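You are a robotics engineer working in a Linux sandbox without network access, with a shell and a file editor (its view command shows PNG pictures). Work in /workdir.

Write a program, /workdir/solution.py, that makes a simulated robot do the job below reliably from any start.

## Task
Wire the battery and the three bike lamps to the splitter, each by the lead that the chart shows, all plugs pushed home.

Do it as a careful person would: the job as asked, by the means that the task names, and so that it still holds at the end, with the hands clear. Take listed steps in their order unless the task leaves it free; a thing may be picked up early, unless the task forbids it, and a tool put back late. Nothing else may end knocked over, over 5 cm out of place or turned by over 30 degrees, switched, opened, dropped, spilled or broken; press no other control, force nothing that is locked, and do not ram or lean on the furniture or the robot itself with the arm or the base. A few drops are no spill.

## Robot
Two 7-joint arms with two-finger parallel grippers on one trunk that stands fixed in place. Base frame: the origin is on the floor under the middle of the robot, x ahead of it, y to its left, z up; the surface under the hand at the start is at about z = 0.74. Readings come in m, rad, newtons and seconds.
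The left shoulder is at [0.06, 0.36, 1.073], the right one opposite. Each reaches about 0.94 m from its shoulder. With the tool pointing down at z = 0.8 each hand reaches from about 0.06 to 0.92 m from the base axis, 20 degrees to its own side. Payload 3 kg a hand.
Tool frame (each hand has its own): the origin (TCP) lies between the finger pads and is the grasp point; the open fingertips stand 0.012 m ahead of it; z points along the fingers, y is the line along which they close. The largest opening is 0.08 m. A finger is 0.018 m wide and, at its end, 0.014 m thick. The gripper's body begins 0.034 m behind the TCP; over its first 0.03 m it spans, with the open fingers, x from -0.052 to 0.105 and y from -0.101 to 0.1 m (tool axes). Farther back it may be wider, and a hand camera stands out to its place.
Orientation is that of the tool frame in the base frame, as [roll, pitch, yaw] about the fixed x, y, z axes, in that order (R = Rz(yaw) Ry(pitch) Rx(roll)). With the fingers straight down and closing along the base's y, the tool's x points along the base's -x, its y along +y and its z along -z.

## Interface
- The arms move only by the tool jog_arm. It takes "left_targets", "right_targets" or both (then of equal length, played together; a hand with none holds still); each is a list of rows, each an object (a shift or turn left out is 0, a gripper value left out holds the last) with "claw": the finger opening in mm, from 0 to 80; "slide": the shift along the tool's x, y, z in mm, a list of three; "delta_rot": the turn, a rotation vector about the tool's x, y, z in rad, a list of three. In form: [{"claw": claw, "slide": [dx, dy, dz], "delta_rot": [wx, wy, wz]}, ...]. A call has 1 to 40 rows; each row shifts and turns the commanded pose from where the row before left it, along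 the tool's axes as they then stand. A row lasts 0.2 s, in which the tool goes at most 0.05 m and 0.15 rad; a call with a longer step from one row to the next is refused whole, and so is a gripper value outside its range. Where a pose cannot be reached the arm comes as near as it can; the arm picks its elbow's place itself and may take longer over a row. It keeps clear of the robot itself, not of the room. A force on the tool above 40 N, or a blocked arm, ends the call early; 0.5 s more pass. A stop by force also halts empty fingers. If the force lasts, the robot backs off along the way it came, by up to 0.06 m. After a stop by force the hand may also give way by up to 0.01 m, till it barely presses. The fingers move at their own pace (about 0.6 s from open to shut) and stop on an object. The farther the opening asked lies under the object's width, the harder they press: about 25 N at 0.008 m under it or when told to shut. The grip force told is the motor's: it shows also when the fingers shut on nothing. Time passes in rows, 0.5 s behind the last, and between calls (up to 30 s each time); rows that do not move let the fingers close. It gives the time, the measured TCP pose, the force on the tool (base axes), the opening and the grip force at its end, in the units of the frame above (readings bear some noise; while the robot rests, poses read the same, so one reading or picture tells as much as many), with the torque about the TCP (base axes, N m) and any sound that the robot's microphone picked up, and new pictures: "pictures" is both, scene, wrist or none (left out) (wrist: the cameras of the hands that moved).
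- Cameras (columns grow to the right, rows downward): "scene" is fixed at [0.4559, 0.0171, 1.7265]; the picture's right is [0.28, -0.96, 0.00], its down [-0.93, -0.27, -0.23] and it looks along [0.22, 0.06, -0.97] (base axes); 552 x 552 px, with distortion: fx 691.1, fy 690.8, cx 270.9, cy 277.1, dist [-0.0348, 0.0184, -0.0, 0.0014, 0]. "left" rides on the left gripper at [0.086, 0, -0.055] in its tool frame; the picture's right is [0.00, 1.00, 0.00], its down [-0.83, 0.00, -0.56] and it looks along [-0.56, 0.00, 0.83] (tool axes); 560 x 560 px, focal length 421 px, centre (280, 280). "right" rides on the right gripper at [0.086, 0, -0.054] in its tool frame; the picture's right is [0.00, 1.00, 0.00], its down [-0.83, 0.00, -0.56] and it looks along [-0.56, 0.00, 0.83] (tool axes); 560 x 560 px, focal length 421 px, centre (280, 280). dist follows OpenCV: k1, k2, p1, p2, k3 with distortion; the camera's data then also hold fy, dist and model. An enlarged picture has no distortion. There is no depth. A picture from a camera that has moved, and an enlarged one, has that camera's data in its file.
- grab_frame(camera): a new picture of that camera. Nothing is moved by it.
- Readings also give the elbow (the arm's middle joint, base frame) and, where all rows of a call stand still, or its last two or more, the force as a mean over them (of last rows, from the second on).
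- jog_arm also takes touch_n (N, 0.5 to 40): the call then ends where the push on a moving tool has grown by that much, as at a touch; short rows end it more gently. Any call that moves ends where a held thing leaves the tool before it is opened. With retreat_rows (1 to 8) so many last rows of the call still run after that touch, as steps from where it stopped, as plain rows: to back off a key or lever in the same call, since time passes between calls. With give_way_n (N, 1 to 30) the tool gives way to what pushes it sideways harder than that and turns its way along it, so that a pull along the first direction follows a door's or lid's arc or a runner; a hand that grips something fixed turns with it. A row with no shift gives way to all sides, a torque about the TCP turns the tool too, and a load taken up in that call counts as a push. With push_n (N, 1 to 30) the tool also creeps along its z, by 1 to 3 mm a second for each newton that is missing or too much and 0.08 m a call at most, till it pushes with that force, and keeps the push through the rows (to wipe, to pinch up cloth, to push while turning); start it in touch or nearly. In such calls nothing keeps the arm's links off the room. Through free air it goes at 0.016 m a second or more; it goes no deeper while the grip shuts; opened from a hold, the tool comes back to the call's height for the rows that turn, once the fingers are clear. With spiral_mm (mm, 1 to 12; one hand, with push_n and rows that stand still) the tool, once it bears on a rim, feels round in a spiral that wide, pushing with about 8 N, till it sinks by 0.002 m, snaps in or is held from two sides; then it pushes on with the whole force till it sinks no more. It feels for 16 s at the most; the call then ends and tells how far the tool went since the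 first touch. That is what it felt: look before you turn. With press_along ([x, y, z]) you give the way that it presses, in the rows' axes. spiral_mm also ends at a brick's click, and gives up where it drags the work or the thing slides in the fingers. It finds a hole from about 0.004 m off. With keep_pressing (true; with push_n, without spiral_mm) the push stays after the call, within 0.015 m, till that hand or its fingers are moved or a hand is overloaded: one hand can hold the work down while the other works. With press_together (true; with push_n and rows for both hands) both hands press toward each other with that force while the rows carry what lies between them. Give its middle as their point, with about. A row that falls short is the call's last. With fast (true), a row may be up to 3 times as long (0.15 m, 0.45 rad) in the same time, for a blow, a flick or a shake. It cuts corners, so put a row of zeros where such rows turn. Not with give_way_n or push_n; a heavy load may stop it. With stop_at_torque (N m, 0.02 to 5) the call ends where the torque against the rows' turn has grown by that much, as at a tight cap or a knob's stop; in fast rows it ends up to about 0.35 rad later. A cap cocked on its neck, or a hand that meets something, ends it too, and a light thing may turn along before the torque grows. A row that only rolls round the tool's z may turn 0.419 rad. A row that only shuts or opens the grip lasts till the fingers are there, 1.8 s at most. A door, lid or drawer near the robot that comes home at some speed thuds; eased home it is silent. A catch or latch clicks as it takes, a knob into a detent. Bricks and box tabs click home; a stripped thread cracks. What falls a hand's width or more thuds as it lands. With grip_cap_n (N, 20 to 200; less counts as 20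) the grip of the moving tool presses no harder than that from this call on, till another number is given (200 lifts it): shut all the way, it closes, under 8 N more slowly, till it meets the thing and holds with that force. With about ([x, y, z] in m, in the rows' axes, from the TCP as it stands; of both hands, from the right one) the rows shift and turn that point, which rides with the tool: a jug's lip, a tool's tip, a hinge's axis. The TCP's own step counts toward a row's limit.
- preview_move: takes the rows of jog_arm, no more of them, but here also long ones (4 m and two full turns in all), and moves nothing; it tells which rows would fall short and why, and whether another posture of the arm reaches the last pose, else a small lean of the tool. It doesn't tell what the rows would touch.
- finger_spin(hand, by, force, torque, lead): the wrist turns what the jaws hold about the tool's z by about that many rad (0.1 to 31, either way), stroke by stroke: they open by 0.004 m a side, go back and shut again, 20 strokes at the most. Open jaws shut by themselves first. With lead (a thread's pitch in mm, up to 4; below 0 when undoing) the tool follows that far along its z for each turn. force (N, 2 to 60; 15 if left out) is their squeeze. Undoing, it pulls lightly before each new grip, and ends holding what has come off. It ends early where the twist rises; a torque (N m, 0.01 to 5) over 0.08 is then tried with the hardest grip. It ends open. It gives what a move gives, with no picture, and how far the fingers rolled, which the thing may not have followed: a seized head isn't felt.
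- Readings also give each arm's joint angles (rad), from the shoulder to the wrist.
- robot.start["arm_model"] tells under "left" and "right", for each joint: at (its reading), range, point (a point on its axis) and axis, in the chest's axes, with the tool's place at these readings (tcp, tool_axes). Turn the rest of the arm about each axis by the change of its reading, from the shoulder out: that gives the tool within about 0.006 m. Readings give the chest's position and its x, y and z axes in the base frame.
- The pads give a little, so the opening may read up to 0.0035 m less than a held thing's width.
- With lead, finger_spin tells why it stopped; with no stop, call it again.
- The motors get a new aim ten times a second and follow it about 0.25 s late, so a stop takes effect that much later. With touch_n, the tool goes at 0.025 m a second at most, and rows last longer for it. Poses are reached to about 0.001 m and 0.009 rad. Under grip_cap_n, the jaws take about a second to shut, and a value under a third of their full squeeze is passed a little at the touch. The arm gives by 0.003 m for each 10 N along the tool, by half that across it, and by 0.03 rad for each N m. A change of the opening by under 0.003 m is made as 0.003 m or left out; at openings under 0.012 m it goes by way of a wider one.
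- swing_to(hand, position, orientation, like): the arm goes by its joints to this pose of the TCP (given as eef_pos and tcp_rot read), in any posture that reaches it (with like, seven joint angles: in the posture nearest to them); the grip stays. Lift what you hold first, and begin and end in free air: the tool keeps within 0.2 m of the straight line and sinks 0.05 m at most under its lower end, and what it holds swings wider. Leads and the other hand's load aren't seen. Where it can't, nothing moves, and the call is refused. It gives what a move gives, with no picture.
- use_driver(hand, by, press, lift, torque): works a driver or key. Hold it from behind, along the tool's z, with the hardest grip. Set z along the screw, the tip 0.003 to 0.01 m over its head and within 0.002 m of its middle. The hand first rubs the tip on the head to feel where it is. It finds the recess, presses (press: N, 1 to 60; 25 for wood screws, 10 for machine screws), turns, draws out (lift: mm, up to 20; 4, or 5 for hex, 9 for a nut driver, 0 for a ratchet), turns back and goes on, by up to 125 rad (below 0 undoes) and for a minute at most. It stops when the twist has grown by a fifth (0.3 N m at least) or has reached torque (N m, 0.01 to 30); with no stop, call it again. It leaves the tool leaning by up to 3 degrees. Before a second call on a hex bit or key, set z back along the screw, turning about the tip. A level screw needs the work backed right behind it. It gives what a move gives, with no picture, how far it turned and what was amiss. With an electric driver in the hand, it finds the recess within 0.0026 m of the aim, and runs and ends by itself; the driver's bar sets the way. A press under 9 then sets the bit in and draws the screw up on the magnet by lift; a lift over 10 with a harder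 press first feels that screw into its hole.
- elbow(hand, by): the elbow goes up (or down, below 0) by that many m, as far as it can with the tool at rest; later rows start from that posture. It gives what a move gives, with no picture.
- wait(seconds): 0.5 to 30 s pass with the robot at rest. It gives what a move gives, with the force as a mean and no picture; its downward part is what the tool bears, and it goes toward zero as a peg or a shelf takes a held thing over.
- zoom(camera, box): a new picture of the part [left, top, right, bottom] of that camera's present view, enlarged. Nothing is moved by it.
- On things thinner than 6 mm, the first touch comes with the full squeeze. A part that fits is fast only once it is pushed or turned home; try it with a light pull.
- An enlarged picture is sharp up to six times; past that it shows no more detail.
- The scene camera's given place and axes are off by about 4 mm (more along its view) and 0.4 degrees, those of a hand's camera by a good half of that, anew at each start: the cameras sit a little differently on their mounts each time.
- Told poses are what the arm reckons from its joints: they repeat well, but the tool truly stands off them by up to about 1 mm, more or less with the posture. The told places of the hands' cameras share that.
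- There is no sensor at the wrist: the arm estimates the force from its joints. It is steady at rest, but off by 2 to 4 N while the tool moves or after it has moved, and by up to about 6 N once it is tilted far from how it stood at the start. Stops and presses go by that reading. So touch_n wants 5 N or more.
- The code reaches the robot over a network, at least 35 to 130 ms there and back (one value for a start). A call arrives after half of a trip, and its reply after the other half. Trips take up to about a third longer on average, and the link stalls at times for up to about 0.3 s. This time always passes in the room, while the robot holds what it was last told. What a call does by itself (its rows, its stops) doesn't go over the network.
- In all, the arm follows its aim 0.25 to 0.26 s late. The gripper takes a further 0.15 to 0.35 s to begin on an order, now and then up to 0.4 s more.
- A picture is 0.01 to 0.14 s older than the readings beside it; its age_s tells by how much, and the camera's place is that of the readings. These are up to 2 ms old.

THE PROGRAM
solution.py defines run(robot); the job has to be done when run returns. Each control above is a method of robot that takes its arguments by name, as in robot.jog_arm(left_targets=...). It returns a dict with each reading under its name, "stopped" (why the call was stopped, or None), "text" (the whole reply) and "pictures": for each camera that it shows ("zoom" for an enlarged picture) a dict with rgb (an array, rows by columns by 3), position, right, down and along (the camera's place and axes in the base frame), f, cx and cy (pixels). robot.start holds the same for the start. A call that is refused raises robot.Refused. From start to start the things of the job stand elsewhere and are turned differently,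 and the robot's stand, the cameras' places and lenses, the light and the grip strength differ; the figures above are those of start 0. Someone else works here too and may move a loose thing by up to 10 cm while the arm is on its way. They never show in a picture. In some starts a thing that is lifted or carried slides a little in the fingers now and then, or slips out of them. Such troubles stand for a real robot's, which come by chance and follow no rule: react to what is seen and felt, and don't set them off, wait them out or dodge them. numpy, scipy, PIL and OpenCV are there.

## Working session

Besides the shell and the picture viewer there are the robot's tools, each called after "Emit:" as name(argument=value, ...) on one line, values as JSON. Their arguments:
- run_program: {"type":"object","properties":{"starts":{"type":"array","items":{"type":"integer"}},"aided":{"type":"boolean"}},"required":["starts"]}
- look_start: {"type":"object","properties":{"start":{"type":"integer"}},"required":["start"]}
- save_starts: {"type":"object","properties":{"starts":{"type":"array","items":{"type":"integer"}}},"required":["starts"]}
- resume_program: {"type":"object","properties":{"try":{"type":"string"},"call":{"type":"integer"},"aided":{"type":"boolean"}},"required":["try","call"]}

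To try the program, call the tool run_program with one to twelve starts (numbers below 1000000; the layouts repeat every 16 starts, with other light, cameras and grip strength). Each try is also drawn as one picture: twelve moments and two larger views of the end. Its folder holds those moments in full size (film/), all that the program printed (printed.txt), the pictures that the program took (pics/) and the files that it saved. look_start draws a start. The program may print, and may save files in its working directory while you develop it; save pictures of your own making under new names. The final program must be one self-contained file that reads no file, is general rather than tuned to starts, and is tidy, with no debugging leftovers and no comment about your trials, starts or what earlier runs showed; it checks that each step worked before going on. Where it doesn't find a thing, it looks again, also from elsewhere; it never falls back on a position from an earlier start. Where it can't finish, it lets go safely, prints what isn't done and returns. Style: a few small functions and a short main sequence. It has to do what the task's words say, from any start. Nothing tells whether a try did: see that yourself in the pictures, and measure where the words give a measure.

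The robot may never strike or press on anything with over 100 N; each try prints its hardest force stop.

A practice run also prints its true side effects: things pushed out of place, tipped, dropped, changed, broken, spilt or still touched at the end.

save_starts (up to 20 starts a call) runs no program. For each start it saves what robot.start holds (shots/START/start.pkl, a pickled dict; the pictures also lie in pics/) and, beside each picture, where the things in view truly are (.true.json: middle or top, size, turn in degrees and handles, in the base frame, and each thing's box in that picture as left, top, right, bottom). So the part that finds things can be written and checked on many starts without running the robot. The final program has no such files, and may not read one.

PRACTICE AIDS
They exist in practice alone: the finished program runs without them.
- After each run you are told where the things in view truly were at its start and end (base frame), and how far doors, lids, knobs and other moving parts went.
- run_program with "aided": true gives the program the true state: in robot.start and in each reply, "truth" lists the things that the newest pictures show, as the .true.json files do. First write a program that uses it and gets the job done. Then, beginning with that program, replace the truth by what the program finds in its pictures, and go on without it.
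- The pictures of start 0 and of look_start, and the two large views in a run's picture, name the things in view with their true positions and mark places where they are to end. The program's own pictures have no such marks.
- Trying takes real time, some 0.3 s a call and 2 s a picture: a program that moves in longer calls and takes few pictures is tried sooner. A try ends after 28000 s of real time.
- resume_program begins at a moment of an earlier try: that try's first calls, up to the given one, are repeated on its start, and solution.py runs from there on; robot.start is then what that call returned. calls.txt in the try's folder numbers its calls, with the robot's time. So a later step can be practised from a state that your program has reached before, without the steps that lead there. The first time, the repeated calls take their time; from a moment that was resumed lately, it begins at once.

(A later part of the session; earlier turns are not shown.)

```bash
cd /workdir; sed -n 400,800p dev/main.py; cat dev/dbg.py
```

```text
    clutter = ~joined['table'] & inner
    bulky = cv2.morphologyEx(clutter.view(np.uint8), cv2.MORPH_OPEN, cv2.getStructuringElement(cv2.MORPH_ELLIPSE, (11, 11))) > 0
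    return Table(plugs, seated, paint, clutter, bulky, GRID[top & (abs(GRID[..., 1]) < 0.01), 0].min())


def survey(arms):
    """What lies where now. Looks again where a plug is missing; the cable's end stands in for one that stays hidden."""
    for nudge in (0, 0.03):
        table = look_down(arms, nudge)
        if arms.plugged <= table.seated and all(
                len(table.plugs[colour]) >= len(set(CHART[colour]) - arms.plugged) for colour in CHART):
            break
        note('look again')
    arms.plugged &= table.seated
    for colour, plugs in table.plugs.items():
        cells, loose = GRID[table.paint[colour]], len(set(CHART[colour]) - arms.plugged)
        while len(plugs) < loose and len(cells):
            ends = [plug.at for plug in plugs] + [socket(name) for name in arms.plugged & set(CHART[colour])]
            apart = np.min([np.linalg.norm(cells - end, axis=1) for end in ends or [cells.mean(axis=0)]], axis=0)
            plugs.append(Plug(colour, cells[apart.argmax()], None))
        plugs[:] = sorted(plugs[:loose], key=lambda plug: plug.at[1])
    note('table', table)
    return table


# ---------------------------------------------------------------- choosing moves

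def socket(name):
    return np.array([0, SOCKETS[name], SOCKET_Z])


def patch(at, heading, along, across, step=0.001):
    """Points, so far apart, of a rectangle that lies at this place and heading."""
    local = lattice(*(np.linspace(low, high, 1 + round((high - low) / step)) for low, high in (along, across)))
    return at[:2] + local @ np.array([direction(heading)[:2], direction(heading + np.pi / 2)[:2]])


def covered(flat, points):
    """How many of the points fall on set cells of a map."""
    return int(ndimage.map_coordinates(flat.view(np.uint8), (points - GRID[0, 0, :2]).T * 1000, order=0).sum())


def hand_fits(arms, pose):
    """Whether the upright hand's body and camera, down at the table, miss the units and the plugs in them."""
    body = np.vstack([patch(pose, pose[3], (-0.032, 0.032), (-0.104, 0.104), 0.01),
                      patch(pose, pose[3], (-0.106, 0.053), (-0.03, 0.03), 0.01)])
    return body[:, 0].max() < -0.003 and not any(
        np.any((body[:, 0] > -0.036) & (abs(body[:, 1] - SOCKETS[name]) < 0.012)) for name in arms.plugged)


def crowding(table, colour, at, heading, radius):
    """How many square millimetres of other cables, and of bulkier things, lie under or between the open fingers."""
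    reach = radius + FINGER_ROOM + 0.0145
    beside = np.vstack([patch(at, heading, (-0.01, 0.01), across) for across in ((radius + 0.0035, reach), (-reach, -radius - 0.0035))])
    between = patch(at, heading, (-0.01, 0.01), (-radius - 0.003, radius + 0.003))
    others = sum(covered(flat, between) for other, flat in table.paint.items() if other != colour)
    return max(covered(table.clutter, beside) + others - 8, 0), max(covered(table.bulky, beside) - 4, 0)


def grips(arms, table, skill, plug, goal, at, heading, radius, cost):
    """The ways to grip across the lead at this spot and take it to the goal."""
    for skew in np.radians([0, 10, -10, 20, -20]):
        if hand_fits(arms, np.r_[at, heading + skew]):
            cables, bulk = crowding(table, plug.colour, at, heading + skew, radius)
            hindrance = (0.003 if skill is carry_cable else 0.0006) * cables + 0.005 * bulk + 0.08 * abs(skew)
            for hand, side in SIDE.items():
                yaw, stretch = wrist_yaw(hand, heading + skew), arms.stretch(hand, at, goal)
                if stretch < REACH and -3.75 < side * yaw < 1.85:
                    yield Move(cost + hindrance + 0.01 * stretch, skill, hand, np.r_[at[:2], FINGERTIP, yaw, 0], plug, goal)


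def plug_grips(arms, table, skill, plug, goal):
    if plug.heading is not None:
        yield from grips(arms, table, skill, plug, goal, plug.at - 0.002 * direction(plug.heading), plug.heading, PLUG_RADIUS, 0)


def cable_spots(arms, table, plug):
    """Places where the plug's cable lies on the table, each with the heading toward the plug."""
    cells = GRID[table.paint[plug.colour]]
    ends = [(other.at, 0.035) for other in table.plugs[plug.colour] if other.heading is not None]
    ends += [(socket(name), 0.13) for name in arms.plugged & set(CHART[plug.colour])]
    for cell in cells[np.unique(np.round(cells / 0.008), axis=0, return_index=True)[1]]:
        near = cells[np.linalg.norm(cells - cell, axis=1) < 0.011]
        if len(near) > 50 and all(np.linalg.norm(cell - end) > distance for end, distance in ends):
            at = near.mean(axis=0)
            axis = np.linalg.svd(near - at, full_matrices=False)[2][0]
            axis *= np.sign(axis @ (plug.at - at))
            yield at, np.arctan2(axis[1], axis[0])


def rakes(arms, table, plug, at, radius, cost):
    """The ways to set shut fingers down between the board and this spot of the lead, and draw it forward."""
    goal = np.array([-0.135 if arms.plugged else -0.11, 0.93 * at[1], 0])
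    wired = [flat for colour, flat in table.paint.items() if arms.plugged & set(CHART[colour])]
    for behind in (0.022, 0.016, 0.012, 0.009, 0.006):
        start = np.array([min(at[0] + radius + behind, -0.0205), at[1], 0])
        if goal[0] < at[0] - 0.005 and start[0] - at[0] > 0.003 and at[1] < 0.28 and (
                start[0] < -0.075 or all(abs(SOCKETS[name] - at[1]) > 0.12 for name in arms.plugged)):
            under = covered(table.clutter, patch(start, 0, (-0.005, 0.009), (-0.015, 0.015)))
            under += covered(table.bulky, patch(start, 0, (-0.005 if start[0] > -0.045 else -0.011, 0.01), (-0.018, 0.018)))
            snagged = sum(covered(flat, patch(start, 0, (goal[0] - start[0] - 0.01, 0), (-0.016, 0.016))) for flat in wired)
            hand = min(SIDE, key=lambda hand: arms.stretch(hand, start))
            yield Move(cost + 0.003 * max(under - 8, 0) + 0.001 * snagged + 0.5 * abs(0.016 - behind), rake, hand,
                       np.r_[start, 0, 0], plug, goal)


def moves(arms, table, plug, place):
    """All moves that get a plug to, or nearer to, this place."""
    yield from plug_grips(arms, table, carry_plug, plug, place)
    if plug.heading is not None:
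        yield from rakes(arms, table, plug, plug.at - 0.008 * direction(plug.heading), PLUG_RADIUS, 0.08)
    for at, heading in cable_spots(arms, table, plug):
        distance = np.linalg.norm(at - plug.at)
        yield from grips(arms, table, carry_cable, plug, place, at, heading, CABLE_RADIUS, 0.03 + distance)
        yield from rakes(arms, table, plug, at, CABLE_RADIUS, 0.08 + distance)


def cheapest(arms, options):
    """The best move or None, where each earlier move of its kind at the same spot counts against it."""
    def repeats(move):
        return sum(old.skill is move.skill and np.linalg.norm((old.pose - move.pose)[:2]) < 0.015 for old in arms.tried)

    return min((move._replace(cost=move.cost + 0.06 * repeats(move)) for move in options), key=lambda move: move.cost, default=None)


# ---------------------------------------------------------------- handling the leads

def rake(arms, move):
    """Draws what lies in front of the move's spot away from the board with shut fingers.

    Near the board the hand leans back to miss the units; it stands up as it goes, so that nothing wedges under it.
    """
    def on_table(x, y, lift):
        tilt = np.interp(x, (-0.062, -0.042, -0.024), (0, 0.24, 0.43))
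        return np.array([x, y, FINGERTIP * np.cos(tilt) + 0.009 * np.sin(tilt) + lift, 0, tilt])

    hand, start = move.hand, move.pose[:2]
    arms.move({hand: [on_table(*start, 0.1), on_table(*start, 0.016)], **aside(hand)}, opening=0)
    above = arms.lower(hand, on_table(*start, 0), 0.004)
    note('above', above)
    if above > 0.007:
        raise Trouble('the fingers came down on something')
    way = np.linspace(start, move.goal[:2], 12)
    lifts = np.interp(range(len(way)), (0, 2), (above, min(above, 0.0007))) + 0.0012
    arms.move({hand: [on_table(*spot, lift) for spot, lift in zip(way, lifts)]
               + [on_table(*way[-1] + (0.006, 0), lift) for lift in (0.004, 0.025, 0.05)]}, step=0.03)


def hover(arms, move, radius, look=False):
    arms.move({move.hand: [raised(move.pose, 0.108), raised(move.pose, 0.053)], **aside(move.hand)},
              opening=2 * (radius + FINGER_ROOM), look=look)


def holds(arms, hand, radius):
    return -0.0036 < arms.gap(hand) - 2 * radius < 0.001


def pinch(arms, hand, pose, radius, beyond=0.0):
    """Comes down to the pose, or feels for the table beyond it, and shuts on something of that radius."""
    arms.move({hand: [raised(pose, 0.013)]}, step=0.02)
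    above = arms.lower(hand, pose, beyond)
    note('above', above)
    if above > max(radius - 0.002, 0.002):
        raise Trouble('the fingers came down on something')
    arms.grip(hand, 0, pictures='wrist')
    note('gap', arms.gap(hand))
    if not holds(arms, hand, radius):
        raise Trouble('the grip missed')


def pick_plug(arms, move):
    """Looks at the plug from close by and grips it; gives where its middle should then sit, in the tool's axes."""
    hand, plug = move.hand, move.plug
    hover(arms, move, PLUG_RADIUS, look=True)
    view = arms.view(hand)
    seen, score = fit_plug(view, view.masks(arms.table_colour[hand]), plug.colour, plug.at, [plug.heading])
    note('hover', (seen.at - plug.at)[:2] * 1000, np.degrees(seen.heading - plug.heading), score)
    pose = move.pose + np.r_[(seen.at - plug.at)[:2], 0.002, seen.heading - plug.heading, 0]
    if score < 0.5 or np.linalg.norm(seen.at - plug.at) > 0.006 or abs(seen.heading - plug.heading) > 0.2:
        raise Trouble('the plug is no longer there')
    pinch(arms, hand, pose, PLUG_RADIUS)
    pose = arms.pose(hand)
    return (seen.at - pose[:3]) @ tool_axes(pose[3], 0) * (1, 0, 1)


def within_reach(arms, path, colour, length):
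    """The path, drawn in where a lead of this length that is plugged in at its other end would go taut."""
    path = np.array(path, float)
    for name in arms.plugged & set(CHART[colour]):
        mouth = socket(name) - (0.04, 0, 0)
        away = path[:, :3] - mouth
        path[:, :3] = mouth + away * np.minimum(1, max(length - 0.07, 0.1) / np.linalg.norm(away, axis=1))[:, None]
    return path


def let_go(arms, hand):
    arms.grip(hand, max(arms.gap(hand) + 0.008, 0.014))
    pose = arms.pose(hand)
    arms.move({hand: [at_height(pose, max(pose[2], 0.11))]})


def lay_down(arms, move, overhang):
    """Lays the held lead down so that its plug, overhang beyond the fingers, points outward at the goal."""
    hand, (x, y, _) = move.hand, move.goal
    side, height = np.sign(y), 0.055 + min(overhang, 0.1)
    above = np.array([x, y - side * min(overhang, 0.025), height, wrist_yaw(hand, side * np.pi / 2), 0])
    down = np.array([x, y - side * overhang, FINGERTIP + 0.003, above[3], 0])
    path = within_reach(arms, [at_height(arms.pose(hand), height), above, down], move.plug.colour, LEAD_LENGTH - overhang)
    while not hand_fits(arms, path[-1]):
        path[1:, 0] -= 0.005
    arms.move({hand: [*path[:-1], at_height(path[-1], 0.028)]}, step=0.025)
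    arms.lower(hand, path[-1])
    let_go(arms, hand)


def carry_plug(arms, move):
    pick_plug(arms, move)
    lay_down(arms, move, 0)


def carry_cable(arms, move):
    hover(arms, move, CABLE_RADIUS)
    pinch(arms, move.hand, move.pose, CABLE_RADIUS, 0.004)
    lay_down(arms, move, np.linalg.norm((move.pose[:3] - move.plug.at)[:2]))


def push_home(arms, hand, ready):
    """Pushes the held plug in from the ready pose, harder if it sticks; tells whether it snapped home."""
    arms.move({hand: [ready]}, step=0.01)
    for force in (24, 30):
        arms.jog({hand: [{}] * 3}, push_n=force, spiral_mm=6, press_along=tool_axes(*ready[3:])[0].tolist())
        note('pushed', force, (arms.pose(hand) - ready) * 1000, 'snap' in arms.reply['text'], str(arms.reply['stopped'])[30:70])
        if 'snap' in arms.reply['text']:
            return True
        if arms.pose(hand)[0] < ready[0] + 0.006 or not holds(arms, hand, PLUG_RADIUS):
            break
    return False


def aim(arms, hand, name, grasp):
    """The pose that holds the plug level with its pin just before the socket, by the hand's picture of both."""
    if not holds(arms, hand, PLUG_RADIUS):
        raise Trouble('the plug slid out of the grip')
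    note('expected', grasp * 1000)
    grasp, tilt = held_plug(arms, hand, grasp)
    offset, score = fit_rings(arms.view(hand), np.zeros(4), [SOCKETS[name]], (0, 0.3, 0.3, 0))
    note('ring', name, offset[1:3] * 1000, score, 'held', grasp * 1000, np.degrees(tilt))
    middle = socket(name) + (-PLUG_HALF - PIN - 0.003, offset[1] if score > 0.2 else 0, 0.0007)
    return np.r_[middle - tool_axes(0, tilt) @ grasp, 0, tilt]


def plug_in(arms, move):
    """Brings a plug before the socket at the goal and pushes it home."""
    hand, name = move.hand, min(SOCKETS, key=lambda name: abs(SOCKETS[name] - move.goal[1]))
    grasp, before = pick_plug(arms, move), np.r_[move.goal + (-0.045, 0, 0.008), 0, 0]
    start = arms.pose(hand)
    turned = np.array([max(start[0] - 0.01, -0.14), 0.75 * start[1] + 0.25 * before[1], 0.12, 0.3 * start[3], 0])
    way = [at_height(start, 0.055), turned, before + (-0.012, 0, 0.05, 0, 0)] if move.plug.at[2] < SOCKET_Z else []
    arms.move({hand: within_reach(arms, [*way, before], move.plug.colour, LEAD_LENGTH)}, step=0.025, look=True)
    if not push_home(arms, hand, aim(arms, hand, name, grasp)):
        arms.move({hand: [np.r_[-0.045, arms.pose(hand)[1:]]]}, step=0.005)
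        raise Trouble(f'the {move.plug.colour} plug did not go into {name}')
    arms.plugged.add(name)
    let_go(arms, hand)


def recover(arms):
    """Sets down what a hand still holds, away from the board, opens the hands and lifts them."""
    for hand in SIDE:
        pose = arms.pose(hand)
        if arms.reply[hand + '_grasp_force'] > 5 and arms.gap(hand) > 0.001 and pose[2] > 0.022:
            pose[0] = min(pose[0], -0.15)
            with suppress(Trouble):
                arms.move({hand: [at_height(pose, max(pose[2], 0.06)), at_height(pose, 0.028)]}, step=0.02)
                arms.lower(hand, at_height(pose, FINGERTIP + 0.003))
        if arms.pose(hand)[2] < 0.2:
            with suppress(Trouble):
                let_go(arms, hand)


def attempt(arms, move):
    """Makes the move, and looks at what came of it."""
    note('move', move)
    arms.tried.append(move)
    arms.unwind(move.hand)
    try:
        move.skill(arms, move)
    except Trouble as trouble:
        note('trouble', trouble)
        recover(arms)
    return survey(arms)


# ---------------------------------------------------------------- the job

def lane_moves(arms, table, colour, lane, rank):
    """Moves for those plugs of a lead that are not yet in its lane. The lead of rank 0 need only be within grasp."""
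    plugs = table.plugs[colour]
    for plug, other, side in zip(plugs, plugs[::-1], (-1, 1)):
        end = LEAD_LENGTH / 2 + side * lane[1]
        straight = side * other.at[1] + np.sqrt(max(LEAD_LENGTH ** 2 - (other.at[0] - lane[0]) ** 2, 0)) - 0.005
        place = np.array([lane[0], side * np.clip(straight, end, 0.245), PLUG_RADIUS])
        if rank == 0 and plug.at[0] > lane[0] - 0.016:
            ready = any(move.cost < EASY for move in plug_grips(arms, table, plug_in, plug, place))
        else:
            ready = abs(plug.at[0] - lane[0]) < 0.016 and end - 0.018 < side * plug.at[1] < abs(place[1]) + 0.018
        if not ready:
            yield from (move._replace(cost=move.cost - 0.07 * rank + 0.1 * plug.at[0]) for move in moves(arms, table, plug, place))


def lay_out(arms):
    """Spreads the leads in lanes clear of the board; gives the colours, the nearest lane first, and the table.

    The lanes are staggered, so that no two plugs lie side by side and the front lead sticks out toward its unit.
    """
    table = survey(arms)
    order = sorted(CHART, key=lambda colour: -GRID[table.paint[colour]][:, 0].mean())
    stagger = 0.024 * np.sign(SOCKETS[CHART[order[-1]][1]]) * np.array([-1, 1, -1, 1])
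    lanes = np.c_[np.linspace(-0.121, max(table.front + 0.034, -0.26), len(order)), stagger]
    for _ in range(26):
        move = cheapest(arms, (move for rank, (colour, lane) in enumerate(zip(order, lanes))
                               for move in lane_moves(arms, table, colour, lane, rank)))
        if move is None:
            break
        table = attempt(arms, move)
    return order, table


def open_place(arms, table, colour, side, target):
    """A place on this side that is clear of the other leads, and from where one hand reaches the target."""
    others = np.any([flat for other, flat in table.paint.items() if other != colour], axis=0)
    room = np.minimum(ndimage.distance_transform_edt(~others) / 1000, 0.04)
    x, y = GRID[..., 0], side * GRID[..., 1]
    too_far = np.min([arms.stretch(hand, GRID, target) for hand in SIDE], axis=0) > REACH - 0.015
    allowed = (x < -0.145) & (x > table.front + 0.034) & (y > 0.1) & (y < 0.245)
    return GRID[allowed][(room - 0.1 * np.hypot(x + 0.15, y - 0.2) - too_far)[allowed].argmax()]


def wiring_move(arms, table, colour):
    """The next move for a lead: its far end goes into the splitter, then its near end into the battery or lamp."""
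    free = [name for name in CHART[colour] if name not in arms.plugged]
    if not free or not table.plugs[colour]:
        return None
    if free[0] in table.seated:  # in its socket, but it has not snapped home
        plug = Plug(colour, socket(free[0]) - (PLUG_HALF + 0.004, 0, 0), 0.0)
        pose = np.r_[plug.at + (-0.002, 0, FINGERTIP - PLUG_RADIUS), 0, 0]
        return Move(0, plug_in, min(SIDE, key=lambda hand: arms.stretch(hand, plug.at)), pose, plug, socket(free[0]))
    side = np.sign(SOCKETS[CHART[colour][1]]) * (-1 if len(free) == 2 else 1)
    plug = max(table.plugs[colour], key=lambda plug: side * plug.at[1])
    direct = [move._replace(cost=move.cost - EASY) for move in plug_grips(arms, table, plug_in, plug, socket(free[0]))]
    return cheapest(arms, [*direct, *moves(arms, table, plug, open_place(arms, table, colour, side, socket(free[0])))])


def wire(arms, order, table):
    """Plugs the leads in, in this order; a lead that will not go in is taken up again after the others."""
    for colour in order * 3:
        for _ in range(8):
            move = wiring_move(arms, table, colour)
            if move is None:
                break
            table = attempt(arms, move)


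def run(robot):
    arms = Arms(robot)
    try:
        find_board(arms)
        wire(arms, *lay_out(arms))
    except Trouble as trouble:
        print('Stopped:', trouble)
        recover(arms)
    missing = [name for name in SOCKETS if name not in arms.plugged]
    print('Not plugged in: ' + ', '.join(missing) if missing else 'All eight plugs are home.')

# ---- development wrapper
import pickle as _pickle, traceback as _tb
np.set_printoptions(precision=4, suppress=True, linewidth=200)
_S = {'t': 0, 'n': 0, 'k': 0}
_LOG = []
def _p(p): return f"{p.colour[0]}({p.at[0]*1000:.0f},{p.at[1]*1000:.0f}," + ('?)' if p.heading is None else f"{(np.degrees(p.heading)+180)%360-180:.0f})")
def note(*words):
    if words[0] == 'cover' and (words[3] > 0.85 if words[2] else words[3] < 0.3): return
    if words[0] == 'move':
        m = words[1]
        words = ('move', m.skill.__name__, m.hand[0].upper(), f"c={m.cost:.2f}", _p(m.plug), f"at({m.pose[0]*1000:.0f},{m.pose[1]*1000:.0f},{np.degrees(m.pose[3]):.0f}) to({m.goal[0]*1000:.0f},{m.goal[1]*1000:.0f})")
    words = [f"{w:.4f}" if isinstance(w, (float, np.floating)) else np.round(w, 1) if isinstance(w, np.ndarray) and words[0] != 'board' else w for w in words]
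    if words[0] == 'table':
        t = words[1]
        im = np.full(t.clutter.shape + (3,), (60, 100, 60), np.uint8); im[t.clutter] = (20, 20, 20)
        for c, v in (('red', (0, 0, 255)), ('yellow', (0, 230, 255)), ('blue', (255, 120, 0)), ('white', (255, 255, 255))): im[t.paint[c]] = v
        for ps in t.plugs.values():
            for p in ps:
                a = ((p.at - GRID[0, 0])[:2] * 1000)[::-1]; b = a + (30 * direction(p.heading)[1::-1] if p.heading is not None else 9)
                cv2.line(im, tuple(map(int, a)), tuple(map(int, b)), (255, 0, 255), 1)
        im = im[::-1, ::-1].copy()[:300, 100:840]
        cv2.imwrite(f"map{_S['k']:02d}.png", im)
        words = ('map', _S['k'], ' '.join(_p(p) for ps in t.plugs.values() for p in ps))
        _S['k'] += 1
    with open('notes.txt', 'a') as f: print(f"[{_S['t']:.0f}s #{_S['n']}]", *words, file=f)
class _Spy:
    def __init__(self, robot): self._r = robot; self.start = robot.start; self.Refused = robot.Refused
    def __getattr__(self, name):
        def call(**kw):
            r = getattr(self._r, name)(**kw)
            _S['n'] += 1; _S['t'] = r.get('t', _S['t'])
            _LOG.append((name, kw, {k: (v if k != 'pictures' else {c: {a: b for a, b in p.items() if a != 'rgb'} for c, p in (v or {}).items()}) for k, v in r.items()}))
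            return r
        return call
_run, _init = run, Arms.__init__
def _keep(self, robot): _init(self, robot); _S['arms'] = self
Arms.__init__ = _keep
def run(robot):
    try: _run(_Spy(robot))
    except Exception: note(_tb.format_exc()); print('CRASH', _tb.format_exc()[-300:])
    a = _S['arms']
    _pickle.dump({'log': _LOG, 'origin': a.origin, 'axes': a.axes, 'shift': a.shift, 'table_colour': a.table_colour}, open('log.pkl', 'wb'))
```

```bash
cd /workdir; cat dev/main.py dev/dbg.py > solution.py; ls runs/013_start35 | head -80; cat runs/013_start35/notes.txt | grep -v "above\|gap\|cover\|expected\|ring\|hover" | cut -c1-200 | tail -110
```

```text
calls.txt
film
film.png
log.pkl
map00.png
map01.png
map02.png
map03.png
map04.png
map05.png
map06.png
map07.png
map08.png
map09.png
map10.png
map11.png
map12.png
map13.png
map14.png
map15.png
map16.png
map17.png
map18.png
map19.png
map20.png
map21.png
map22.png
map23.png
map24.png
map25.png
map26.png
map27.png
map28.png
map29.png
map30.png
map31.png
map32.png
map33.png
map34.png
map35.png
map36.png
map37.png
map38.png
map39.png
map40.png
map41.png
map42.png
map43.png
map44.png
map45.png
map46.png
map47.png
notes.txt
pics
printed.txt
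solution.py
[488s #197] trouble the fingers came down on something
[493s #200] map 24 r(-207,-179,-95) r(-192,226,90) y(-37,-19,40) y(-170,184,99) w(-222,-225,-96) w(-231,176,100)
[493s #200] move carry_cable R c=0.12 y(-37,-19,40) at(-117,-57,29) to(-150,-200)
[502s #204] trouble the fingers came down on something
[508s #207] map 25 r(-207,-179,-94) r(-192,226,90) y(-40,-19,41) y(-169,181,97) w(-222,-225,-97) w(-231,176,100)
[508s #207] move carry_cable R c=0.15 y(-40,-19,41) at(-133,-67,30) to(-150,-200)
[519s #212] trouble the grip missed
[524s #215] map 26 r(-206,-179,-94) r(-191,226,91) y(-39,-19,39) y(-169,180,97) w(-222,-225,-99) w(-231,176,101)
[524s #215] move carry_cable R c=0.16 y(-39,-19,39) at(-155,12,-94) to(-150,-200)
[550s #225] map 27 r(-210,-178,-81) r(-195,226,88) y(-205,-25,-118) y(-60,-24,68) w(-222,-226,-92) w(-231,180,100)
[550s #225] move carry_cable L c=0.08 y(-205,-25,-118) at(-181,8,-138) to(-150,-200)
[567s #233] fake slip at [ -181.8     7.7    95.3 -2411.9     0. ]
[567s #233] trouble FAKE slip
[573s #236] map 28 r(-213,-176,-81) r(-199,227,85) y(-59,-24,67) y(-239,7,-141) w(-223,-226,-90) w(-231,180,101)
[573s #236] move carry_cable R c=0.12 y(-59,-24,67) at(-147,-32,-80) to(-150,-200)
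[577s #237] unwound right [ 0.6 -0.  -0.2  2.2  0.1  1.2  0.4] [-124.7 -179.9  285.8   -0.3 -261. ]
[591s #243] trouble stopped in row 12 (right hand): the held thing left the tool; the commanded pose is now the measured one
[596s #246] look again
[598s #247] map 29 r(-209,-177,-93) r(-195,228,88) y(-185,-293,107) y(16,-178,-31) w(-222,-226,-90) w(-231,179,99)
[598s #247] move plug_in R c=-0.04 y(-185,-293,107) at(-184,-295,107) to(0,57)
[602s #248] trouble the plug is no longer there
[608s #251] look again
[610s #252] look again
[610s #252] map 30 r(-209,-178,-92) r(-195,228,86) y(-61,-304,?) y(-153,-299,?) w(-223,-226,-91) w(-231,180,98)
[610s #252] move carry_cable R c=0.29 r(-209,-178,-92) at(-194,76,-98) to(-150,-200)
[625s #260] fake slip at [ -193.6    75.9   107.8 -1720.9     2. ]
[625s #260] trouble FAKE slip
[632s #263] look again
[634s #264] look again
[634s #264] map 31 r(-209,-179,-93) r(-188,226,88) y(-61,-304,?) y(-138,-301,?) w(-222,-226,-91) w(-231,180,99)
[634s #264] move carry_cable R c=0.30 r(-209,-179,-93) at(-193,60,-97) to(-150,-200)
[638s #265] unwound right [ 0.4 -0.2 -0.   2.3  0.1  1.3  0.4] [-154.8 -210.8  315.5   -2.3 -260. ]
[664s #275] look again
[666s #276] look again
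[666s #276] map 32 r(-184,-198,-98) r(-211,2,-88) y(-60,-305,?) y(-163,-299,?) w(-223,-226,-91) w(-231,181,96)
[666s #276] move plug_in L c=-0.04 r(-184,-198,-98) at(-184,-196,-98) to(0,19)
[682s #283] fake slip at [-119.3 -102.6  115.6 -388.9   -2. ]
[682s #283] trouble FAKE slip
[686s #286] look again
[689s #287] look again
[689s #287] map 33 r(-98,-129,-105) r(-211,2,-85) y(-60,-305,?) y(-147,-301,?) w(-223,-226,-91) w(-231,181,96)
[689s #287] move carry_cable R c=0.22 r(-98,-129,-105) at(-107,59,-53) to(-150,-200)
[693s #288] unwound right [ 0.4 -0.2 -0.   2.3  0.1  1.3  0.4] [-154.7 -209.4  314.1   -4.8 -258. ]
[711s #296] fake slip at [ -150.2  -120.4   112.2 -1566.9     0. ]
[711s #296] trouble FAKE slip
[722s #301] look again
[723s #302] look again
[723s #302] map 34 r(-54,-222,164) r(-189,-166,-112) y(-61,-304,?) y(-153,-301,?) w(-224,-226,-91) w(-232,181,95)
[723s #302] move carry_cable R c=0.46 r(-54,-222,164) at(-176,-134,52) to(-150,-200)
[734s #307] trouble the grip missed
[739s #310] look again
[742s #311] look again
[742s #311] map 35 r(-190,-176,-119) r(-46,-71,-163) y(-61,-304,?) y(-139,-301,?) w(-223,-225,-90) w(-231,181,95)
[742s #311] move carry_cable L c=0.14 r(-190,-176,-119) at(-171,-142,-129) to(-150,-200)
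[754s #316] trouble the grip missed
[761s #319] look again
[763s #320] look again
[763s #320] map 36 r(-211,-202,-104) r(-7,-73,?) y(-61,-304,?) y(-139,-299,?) w(-224,-226,-90) w(-231,181,95)
[763s #320] move carry_cable L c=0.08 r(-211,-202,-104) at(-198,-160,-123) to(-150,-200)
[775s #325] trouble the grip missed
[782s #328] look again
[784s #329] look again
[784s #329] map 37 r(-222,-244,-100) r(-7,-135,?) y(-61,-304,?) y(-158,-299,?) w(-229,-232,?) w(-231,183,95)
[784s #329] move plug_in L c=0.21 r(-222,-244,-100) at(-222,-242,-100) to(0,19)
[788s #330] trouble the plug is no longer there
[794s #333] look again
[795s #334] look again
[795s #334] map 38 y(-62,-304,?) y(-138,-301,?) w(-223,-226,-90) w(-231,181,95)
[795s #334] move plug_in L c=-0.04 w(-231,181,95) at(-231,179,95) to(0,-19)
[818s #341] pushed 24 [ 13.   -0.3  -0.1  -0.2 -27.2] True it sank and bears again, or is held from
[824s #344] look again
[826s #345] look again
[826s #345] map 39 y(-61,-304,?) y(-159,-299,?) w(-227,-228,-63)
[826s #345] move plug_in R c=-0.04 w(-227,-228,-63) at(-228,-227,-63) to(0,-212)
[850s #352] pushed 24 [ 14.1  -0.1   0.4  24.6 -37.5] True  it sank and bears again, or is held fro
[856s #355] look again
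[858s #356] look again
[858s #356] map 40 y(-60,-304,?) y(-138,-301,?)
[858s #356] move carry_cable R c=0.05 y(-60,-304,?) at(-76,-301,-5) to(-162,-212)
[881s #366] look again
[883s #367] look again
[883s #367] map 41 y(-255,-282,?) y(-125,-230,139)
[883s #367] move carry_cable R c=0.43 y(-255,-282,?) at(-204,-281,181) to(-163,-212)
[897s #372] trouble the grip missed
[905s #375] look again
[906s #376] look again
[906s #376] map 42 y(-189,-304,-86) y(-152,-187,-151)
[906s #376] move carry_plug R c=0.00 y(-189,-304,-86) at(-189,-302,-86) to(-166,-209)
[927s #386] look again
[929s #387] look again
[929s #387] map 43 y(-168,-211,-67) y(-152,-184,-150)
[929s #387] move carry_cable R c=0.11 y(-168,-211,-67) at(-193,-141,-70) to(-163,-211)
[951s #397] look again
[953s #398] look again
[953s #398] map 44 y(-173,-208,-85) y(-154,-178,-178)
[953s #398] move carry_plug R c=0.00 y(-173,-208,-85) at(-173,-206,-85) to(-166,-210)
[973s #407] look again
[974s #408] look again
[974s #408] map 45 y(-169,-211,-84) y(-157,-178,180)
[974s #408] move plug_in L c=0.02 y(-169,-211,-84) at(-169,-209,-84) to(0,57)
[979s #409] unwound left [ 0.3 -0.2 -0.   2.3  0.1  1.3  0.2] [-153.6  210.1  314.5    1.2 -257. ]
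[1000s #416] pushed 24 [ 13.7   0.2  -0.5  -0.2 -14.4] True it sank and bears again, or is held from
[1006s #419] look again
[1008s #420] look again
[1008s #420] map 46 y(-156,-184,-141)
[1008s #420] move plug_in L c=-0.04 y(-156,-184,-141) at(-154,-182,-141) to(0,128)
[1030s #427] pushed 24 [ 13.1  -0.4  -0.3   5.7 -20.2] True it sank and bears again, or is held from
[1036s #430] look again
[1037s #431] look again
[1037s #431] map 47 
```

View /workdir/start0/pics/000_scene.png

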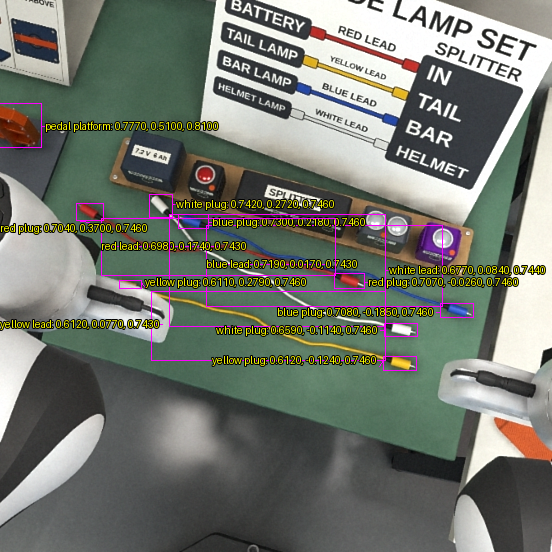

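```bash
cd /workdir; cat dev/mont.py; cat runs/013_start35/notes.txt | grep -v "above\|gap\|cover\|expected\|ring\|hover" | cut -c1-160 | head -78; python - <<'E'
import cv2,numpy as np
ims=[]
for k in range(15,39):
    im=cv2.imread(f'runs/013_start35/map{k:02d}.png'); im=cv2.resize(im,None,fx=0.62,fy=0.62,interpolation=cv2.INTER_AREA); cv2.putText(im,str(k),(5,20),0,0.7,(255,255,255),2); ims.append(cv2.copyMakeBorder(im,1,1,1,1,0))
cv2.imwrite('/tmp/m.png',np.vstack([np.hstack(ims[i:i+4]) for i in range(0,24,4)]))
E
```

```text
import sys,cv2,numpy as np,os
def mont(files,out,cols=3,size=560,flip=True,crop=None):
    ims=[]
    for f in files:
        im=cv2.imread(f) if isinstance(f,str) else f
        if isinstance(f,str) and flip and 'scene' not in f and 'film' not in f and 'map' not in f: im=im[::-1,::-1]
        if crop: im=im[crop[1]:crop[3],crop[0]:crop[2]]
        im=cv2.resize(im,(size,int(size*im.shape[0]/im.shape[1])),interpolation=cv2.INTER_AREA if size<im.shape[1] else cv2.INTER_CUBIC)
        if isinstance(f,str): cv2.putText(im,os.path.basename(f)[:-4],(5,im.shape[0]-8),0,0.6,(0,255,255),2)
        ims.append(im)
    H=max(i.shape[0] for i in ims)
    ims=[np.vstack([i,np.zeros((H-i.shape[0],size,3),np.uint8)]) for i in ims]
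    while len(ims)%cols: ims.append(np.zeros_like(ims[0]))
    cv2.imwrite(out,np.vstack([np.hstack(ims[i:i+cols]) for i in range(0,len(ims),cols)]))
if __name__=='__main__':
    mont(sys.argv[4:],sys.argv[1],int(sys.argv[2]),int(sys.argv[3]))
[5s #2] board [0.61 0.03 0.74 0.  ] 0.5530 (array([0.6126, 0.0308, 0.7404, 0.0018]), array([0.611 , 0.0307, 0.7397, 0.0058])) (np.float64(0.46625110507011414), 
[7s #3] map 0 r(-87,-150,-93) r(-40,252,88) y(-18,-150,-84) y(-100,245,91) b(-34,-246,-91) b(-19,158,87) w(-173,-266,-99) w(-104,135,81)
[7s #3] move carry_plug R c=-0.22 w(-173,-266,-99) at(-173,-264,-99) to(-226,-241)
[29s #12] map 1 r(-87,-150,-92) r(-40,252,89) y(-17,-150,-80) y(-100,245,92) b(-34,-247,-91) b(-19,158,88) w(-229,-247,-94) w(-103,135,81)
[29s #12] move carry_cable L c=-0.13 w(-103,135,81) at(-113,83,68) to(-226,176)
[54s #22] map 2 r(-87,-150,-93) r(-40,252,89) y(-18,-150,-84) y(-100,245,93) b(-34,-247,-91) b(-19,158,88) w(-221,-224,-101) w(-231,175,97)
[54s #22] move rake R c=-0.07 r(-87,-150,-93) at(-64,-142,0) to(-110,-132)
[69s #27] map 3 r(-126,-143,-108) r(-41,252,87) y(-17,-151,-79) y(-100,245,91) b(-34,-247,-92) b(-19,158,90) w(-221,-224,-103) w(-231,176,97)
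[69s #27] move carry_plug L c=-0.15 r(-126,-143,-108) at(-125,-141,-108) to(-191,-176)
[75s #28] unwound left [ 0.1 -0.1  0.2  2.3  0.1  1.2  0.2] [-125.1  180.   285.1   -2.4 -260. ]
[96s #38] map 4 r(-192,-180,-94) r(-50,197,68) y(-17,-151,-81) y(-99,245,92) b(-34,-247,-92) b(-19,158,90) w(-222,-225,-96) w(-231,176,100)
[96s #38] move rake L c=-0.06 r(-50,197,68) at(-30,190,0) to(-110,177)
[111s #43] map 5 r(-204,-184,-100) r(-112,212,77) y(-15,-150,-75) y(-126,239,94) b(-32,-240,-91) b(-27,162,82) w(-221,-224,-96) w(-231,176,99)
[111s #43] move carry_plug L c=-0.05 y(-126,239,94) at(-126,237,104) to(-156,220)
[133s #52] map 6 r(-206,-181,-100) r(-81,205,63) y(-16,-145,-73) y(-159,230,94) b(-33,-241,-90) b(-27,162,81) w(-222,-225,-96) w(-231,176,101)
[133s #52] move rake L c=-0.07 r(-81,205,63) at(-56,198,0) to(-110,184)
[148s #57] map 7 r(-206,-181,-100) r(-116,214,82) y(-16,-145,-71) y(-159,231,95) b(-33,-240,-90) b(-27,162,80) w(-222,-225,-96) w(-231,176,100)
[148s #57] move carry_plug L c=-0.15 r(-116,214,82) at(-117,212,82) to(-191,224)
[169s #66] map 8 r(-206,-179,-95) r(-191,226,91) y(-16,-144,-73) y(-160,232,97) b(-32,-240,-91) b(-27,162,81) w(-222,-225,-97) w(-231,176,100)
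[169s #66] move rake R c=0.10 y(-16,-144,-73) at(-22,-61,0) to(-110,-57)
[186s #71] map 9 r(-206,-179,-95) r(-191,226,91) y(-68,-144,-47) y(-162,235,104) b(-41,-219,-53) b(-33,146,61) w(-222,-225,-97) w(-231,176,100)
[186s #71] move rake R c=0.01 y(-68,-144,-47) at(-45,-138,0) to(-110,-128)
[203s #76] map 10 r(-206,-179,-95) r(-191,226,91) y(-111,-160,-67) y(-162,237,103) b(-75,-224,-51) b(-33,146,60) w(-222,-225,-98) w(-231,176,100)
[203s #76] move carry_cable R c=0.08 b(-75,-224,-51) at(-98,-196,-40) to(-121,-239)
[228s #86] map 11 r(-206,-179,-95) r(-191,226,90) y(-103,-163,-90) y(-159,237,101) b(-123,-240,-90) b(-37,144,54) w(-222,-225,-97) w(-231,176,100)
[228s #86] move rake R c=-0.00 y(-103,-163,-90) at(-80,-155,0) to(-110,-144)
[243s #91] map 12 r(-206,-179,-96) r(-191,226,90) y(-125,-164,-93) y(-159,237,101) b(-124,-240,-80) b(-37,143,54) w(-222,-225,-98) w(-231,176,100)
[243s #91] move carry_cable R c=0.10 y(-125,-164,-93) at(-124,-28,-94) to(-156,-224)
[268s #101] map 13 r(-206,-179,-96) r(-191,226,90) y(-152,-222,-93) y(-143,183,84) b(-116,-295,-71) b(-130,104,79) w(-221,-225,-99) w(-231,176,100)
[268s #101] move carry_plug L c=0.09 b(-130,104,79) at(-131,102,79) to(-121,224)
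[289s #112] map 14 r(-206,-179,-96) r(-191,226,92) y(-142,-197,-98) y(-140,205,84) b(-128,-178,-82) b(-119,228,87) w(-222,-225,-96) w(-231,176,100)
[289s #112] move carry_cable L c=0.01 y(-140,205,84) at(-147,156,79) to(-156,198)
[312s #122] map 15 r(-206,-179,-96) r(-191,226,91) y(-144,-174,-118) y(-158,203,102) b(-125,-178,-89) b(-119,228,88) w(-222,-225,-96) w(-231,176,100)
[312s #122] move rake R c=0.08 y(-144,-174,-118) at(-83,-101,0) to(-110,-94)
[326s #127] map 16 r(-206,-179,-95) r(-191,226,91) y(-145,-178,-104) y(-160,214,111) b(-128,-178,-85) b(-119,228,89) w(-222,-225,-96) w(-231,176,100)
[326s #127] move carry_cable R c=0.12 b(-128,-178,-85) at(-132,-131,-100) to(-121,-176)
[344s #135] fake slip at [ -121.4  -145.7    83.1 -1569.9    -2. ]
[344s #135] trouble FAKE slip
[349s #138] map 17 r(-206,-179,-96) r(-191,226,90) y(-130,-205,-107) y(-156,193,103) b(-91,-202,-62) b(-122,196,87) w(-222,-225,-96) w(-231,176,100)
[349s #138] move carry_plug L c=-0.08 y(-130,-205,-107) at(-130,-203,-107) to(-156,-224)
[371s #147] map 18 r(-206,-179,-96) r(-191,226,91) y(-155,-225,-105) y(-145,176,103) b(-92,-205,-77) b(-125,196,87) w(-222,-225,-97) w(-231,176,101)
[371s #147] move rake R c=0.07 b(-92,-205,-77) at(-66,-198,0) to(-110,-184)
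[386s #152] map 19 r(-206,-179,-96) r(-191,225,92) y(-154,-225,-106) y(-144,175,103) b(-124,-208,-87) b(-124,195,87) w(-222,-225,-97) w(-231,176,99)
[386s #152] move carry_plug L c=0.18 b(-124,195,87) at(-125,193,67) to(-121,224)
[406s #163] map 20 r(-206,-179,-96) r(-191,226,90) y(-155,-217,-102) y(-147,186,101) b(-120,-178,-85) b(-120,226,87) w(-222,-225,-95) w(-231,176,101)
[406s #163] move plug_in L c=-0.04 b(-120,226,87) at(-120,224,87) to(0,-57)
[428s #170] pushed 24 [ 14.    0.   -0.4   1.7 -25.7] True it sank and bears again, or is held from
[433s #173] map 21 r(-206,-179,-96) r(-191,226,90) y(-175,-219,-101) y(-176,183,88) b(-123,-173,-67) w(-222,-225,-98) w(-231,176,100)
[433s #173] move plug_in R c=-0.04 b(-123,-173,-67) at(-124,-171,-67) to(0,-133)
[452s #180] pushed 24 [ 13.6  -0.2  -0.5   7.6 -29.1] True  it sank and bears again, or is held fro
[458s #183] map 22 r(-206,-179,-95) r(-191,226,91) y(-176,-221,-87) y(-177,182,91) w(-222,-225,-98) w(-231,176,100)
[458s #183] move plug_in L c=-0.04 y(-176,-221,-87) at(-177,-219,-87) to(0,57)
[475s #190] fake slip at [-66.4  34.2 102.7 -53.9   2. ]
[475s #190] trouble FAKE slip
[480s #193] map 23 r(-206,-179,-94) r(-191,226,91) y(-32,-31,35) y(-172,189,97) w(-222,-225,-99) w(-231,176,100)
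[480s #193] move carry_cable R c=0.12 y(-32,-31,35) at(-100,-43,37) to(-150,-200)
[488s #197] trouble the fingers came down on something
[493s #200] map 24 r(-207,-179,-95) r(-192,226,90) y(-37,-19,40) y(-170,184,99) w(-222,-225,-96) w(-231,176,100)
[493s #200] move carry_cable R c=0.12 y(-37,-19,40) at(-117,-57,29) to(-150,-200)
[502s #204] trouble the fingers came down on something
[508s #207] map 25 r(-207,-179,-94) r(-192,226,90) y(-40,-19,41) y(-169,181,97) w(-222,-225,-97) w(-231,176,100)
[508s #207] move carry_cable R c=0.15 y(-40,-19,41) at(-133,-67,30) to(-150,-200)
[519s #212] trouble the grip missed
[524s #215] map 26 r(-206,-179,-94) r(-191,226,91) y(-39,-19,39) y(-169,180,97) w(-222,-225,-99) w(-231,176,101)
[524s #215] move carry_cable R c=0.16 y(-39,-19,39) at(-155,12,-94) to(-150,-200)
[550s #225] map 27 r(-210,-178,-81) r(-195,226,88) y(-205,-25,-118) y(-60,-24,68) w(-222,-226,-92) w(-231,180,100)
[550s #225] move carry_cable L c=0.08 y(-205,-25,-118) at(-181,8,-138) to(-150,-200)
[567s #233] fake slip at [ -181.8     7.7    95.3 -2411.9     0. ]
[567s #233] trouble FAKE slip
[573s #236] map 28 r(-213,-176,-81) r(-199,227,85) y(-59,-24,67) y(-239,7,-141) w(-223,-226,-90) w(-231,180,101)
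[573s #236] move carry_cable R c=0.12 y(-59,-24,67) at(-147,-32,-80) to(-150,-200)
[577s #237] unwound right [ 0.6 -0.  -0.2  2.2  0.1  1.2  0.4] [-124.7 -179.9  285.8   -0.3 -261. ]
[591s #243] trouble stopped in row 12 (right hand): the held thing left the tool; the commanded pose is now the measured one
[596s #246] look again
[598s #247] map 29 r(-209,-177,-93) r(-195,228,88) y(-185,-293,107) y(16,-178,-31) w(-222,-226,-90) w(-231,179,99)
[598s #247] move plug_in R c=-0.04 y(-185,-293,107) at(-184,-295,107) to(0,57)
[602s #248] trouble the plug is no longer there
[608s #251] look again
```

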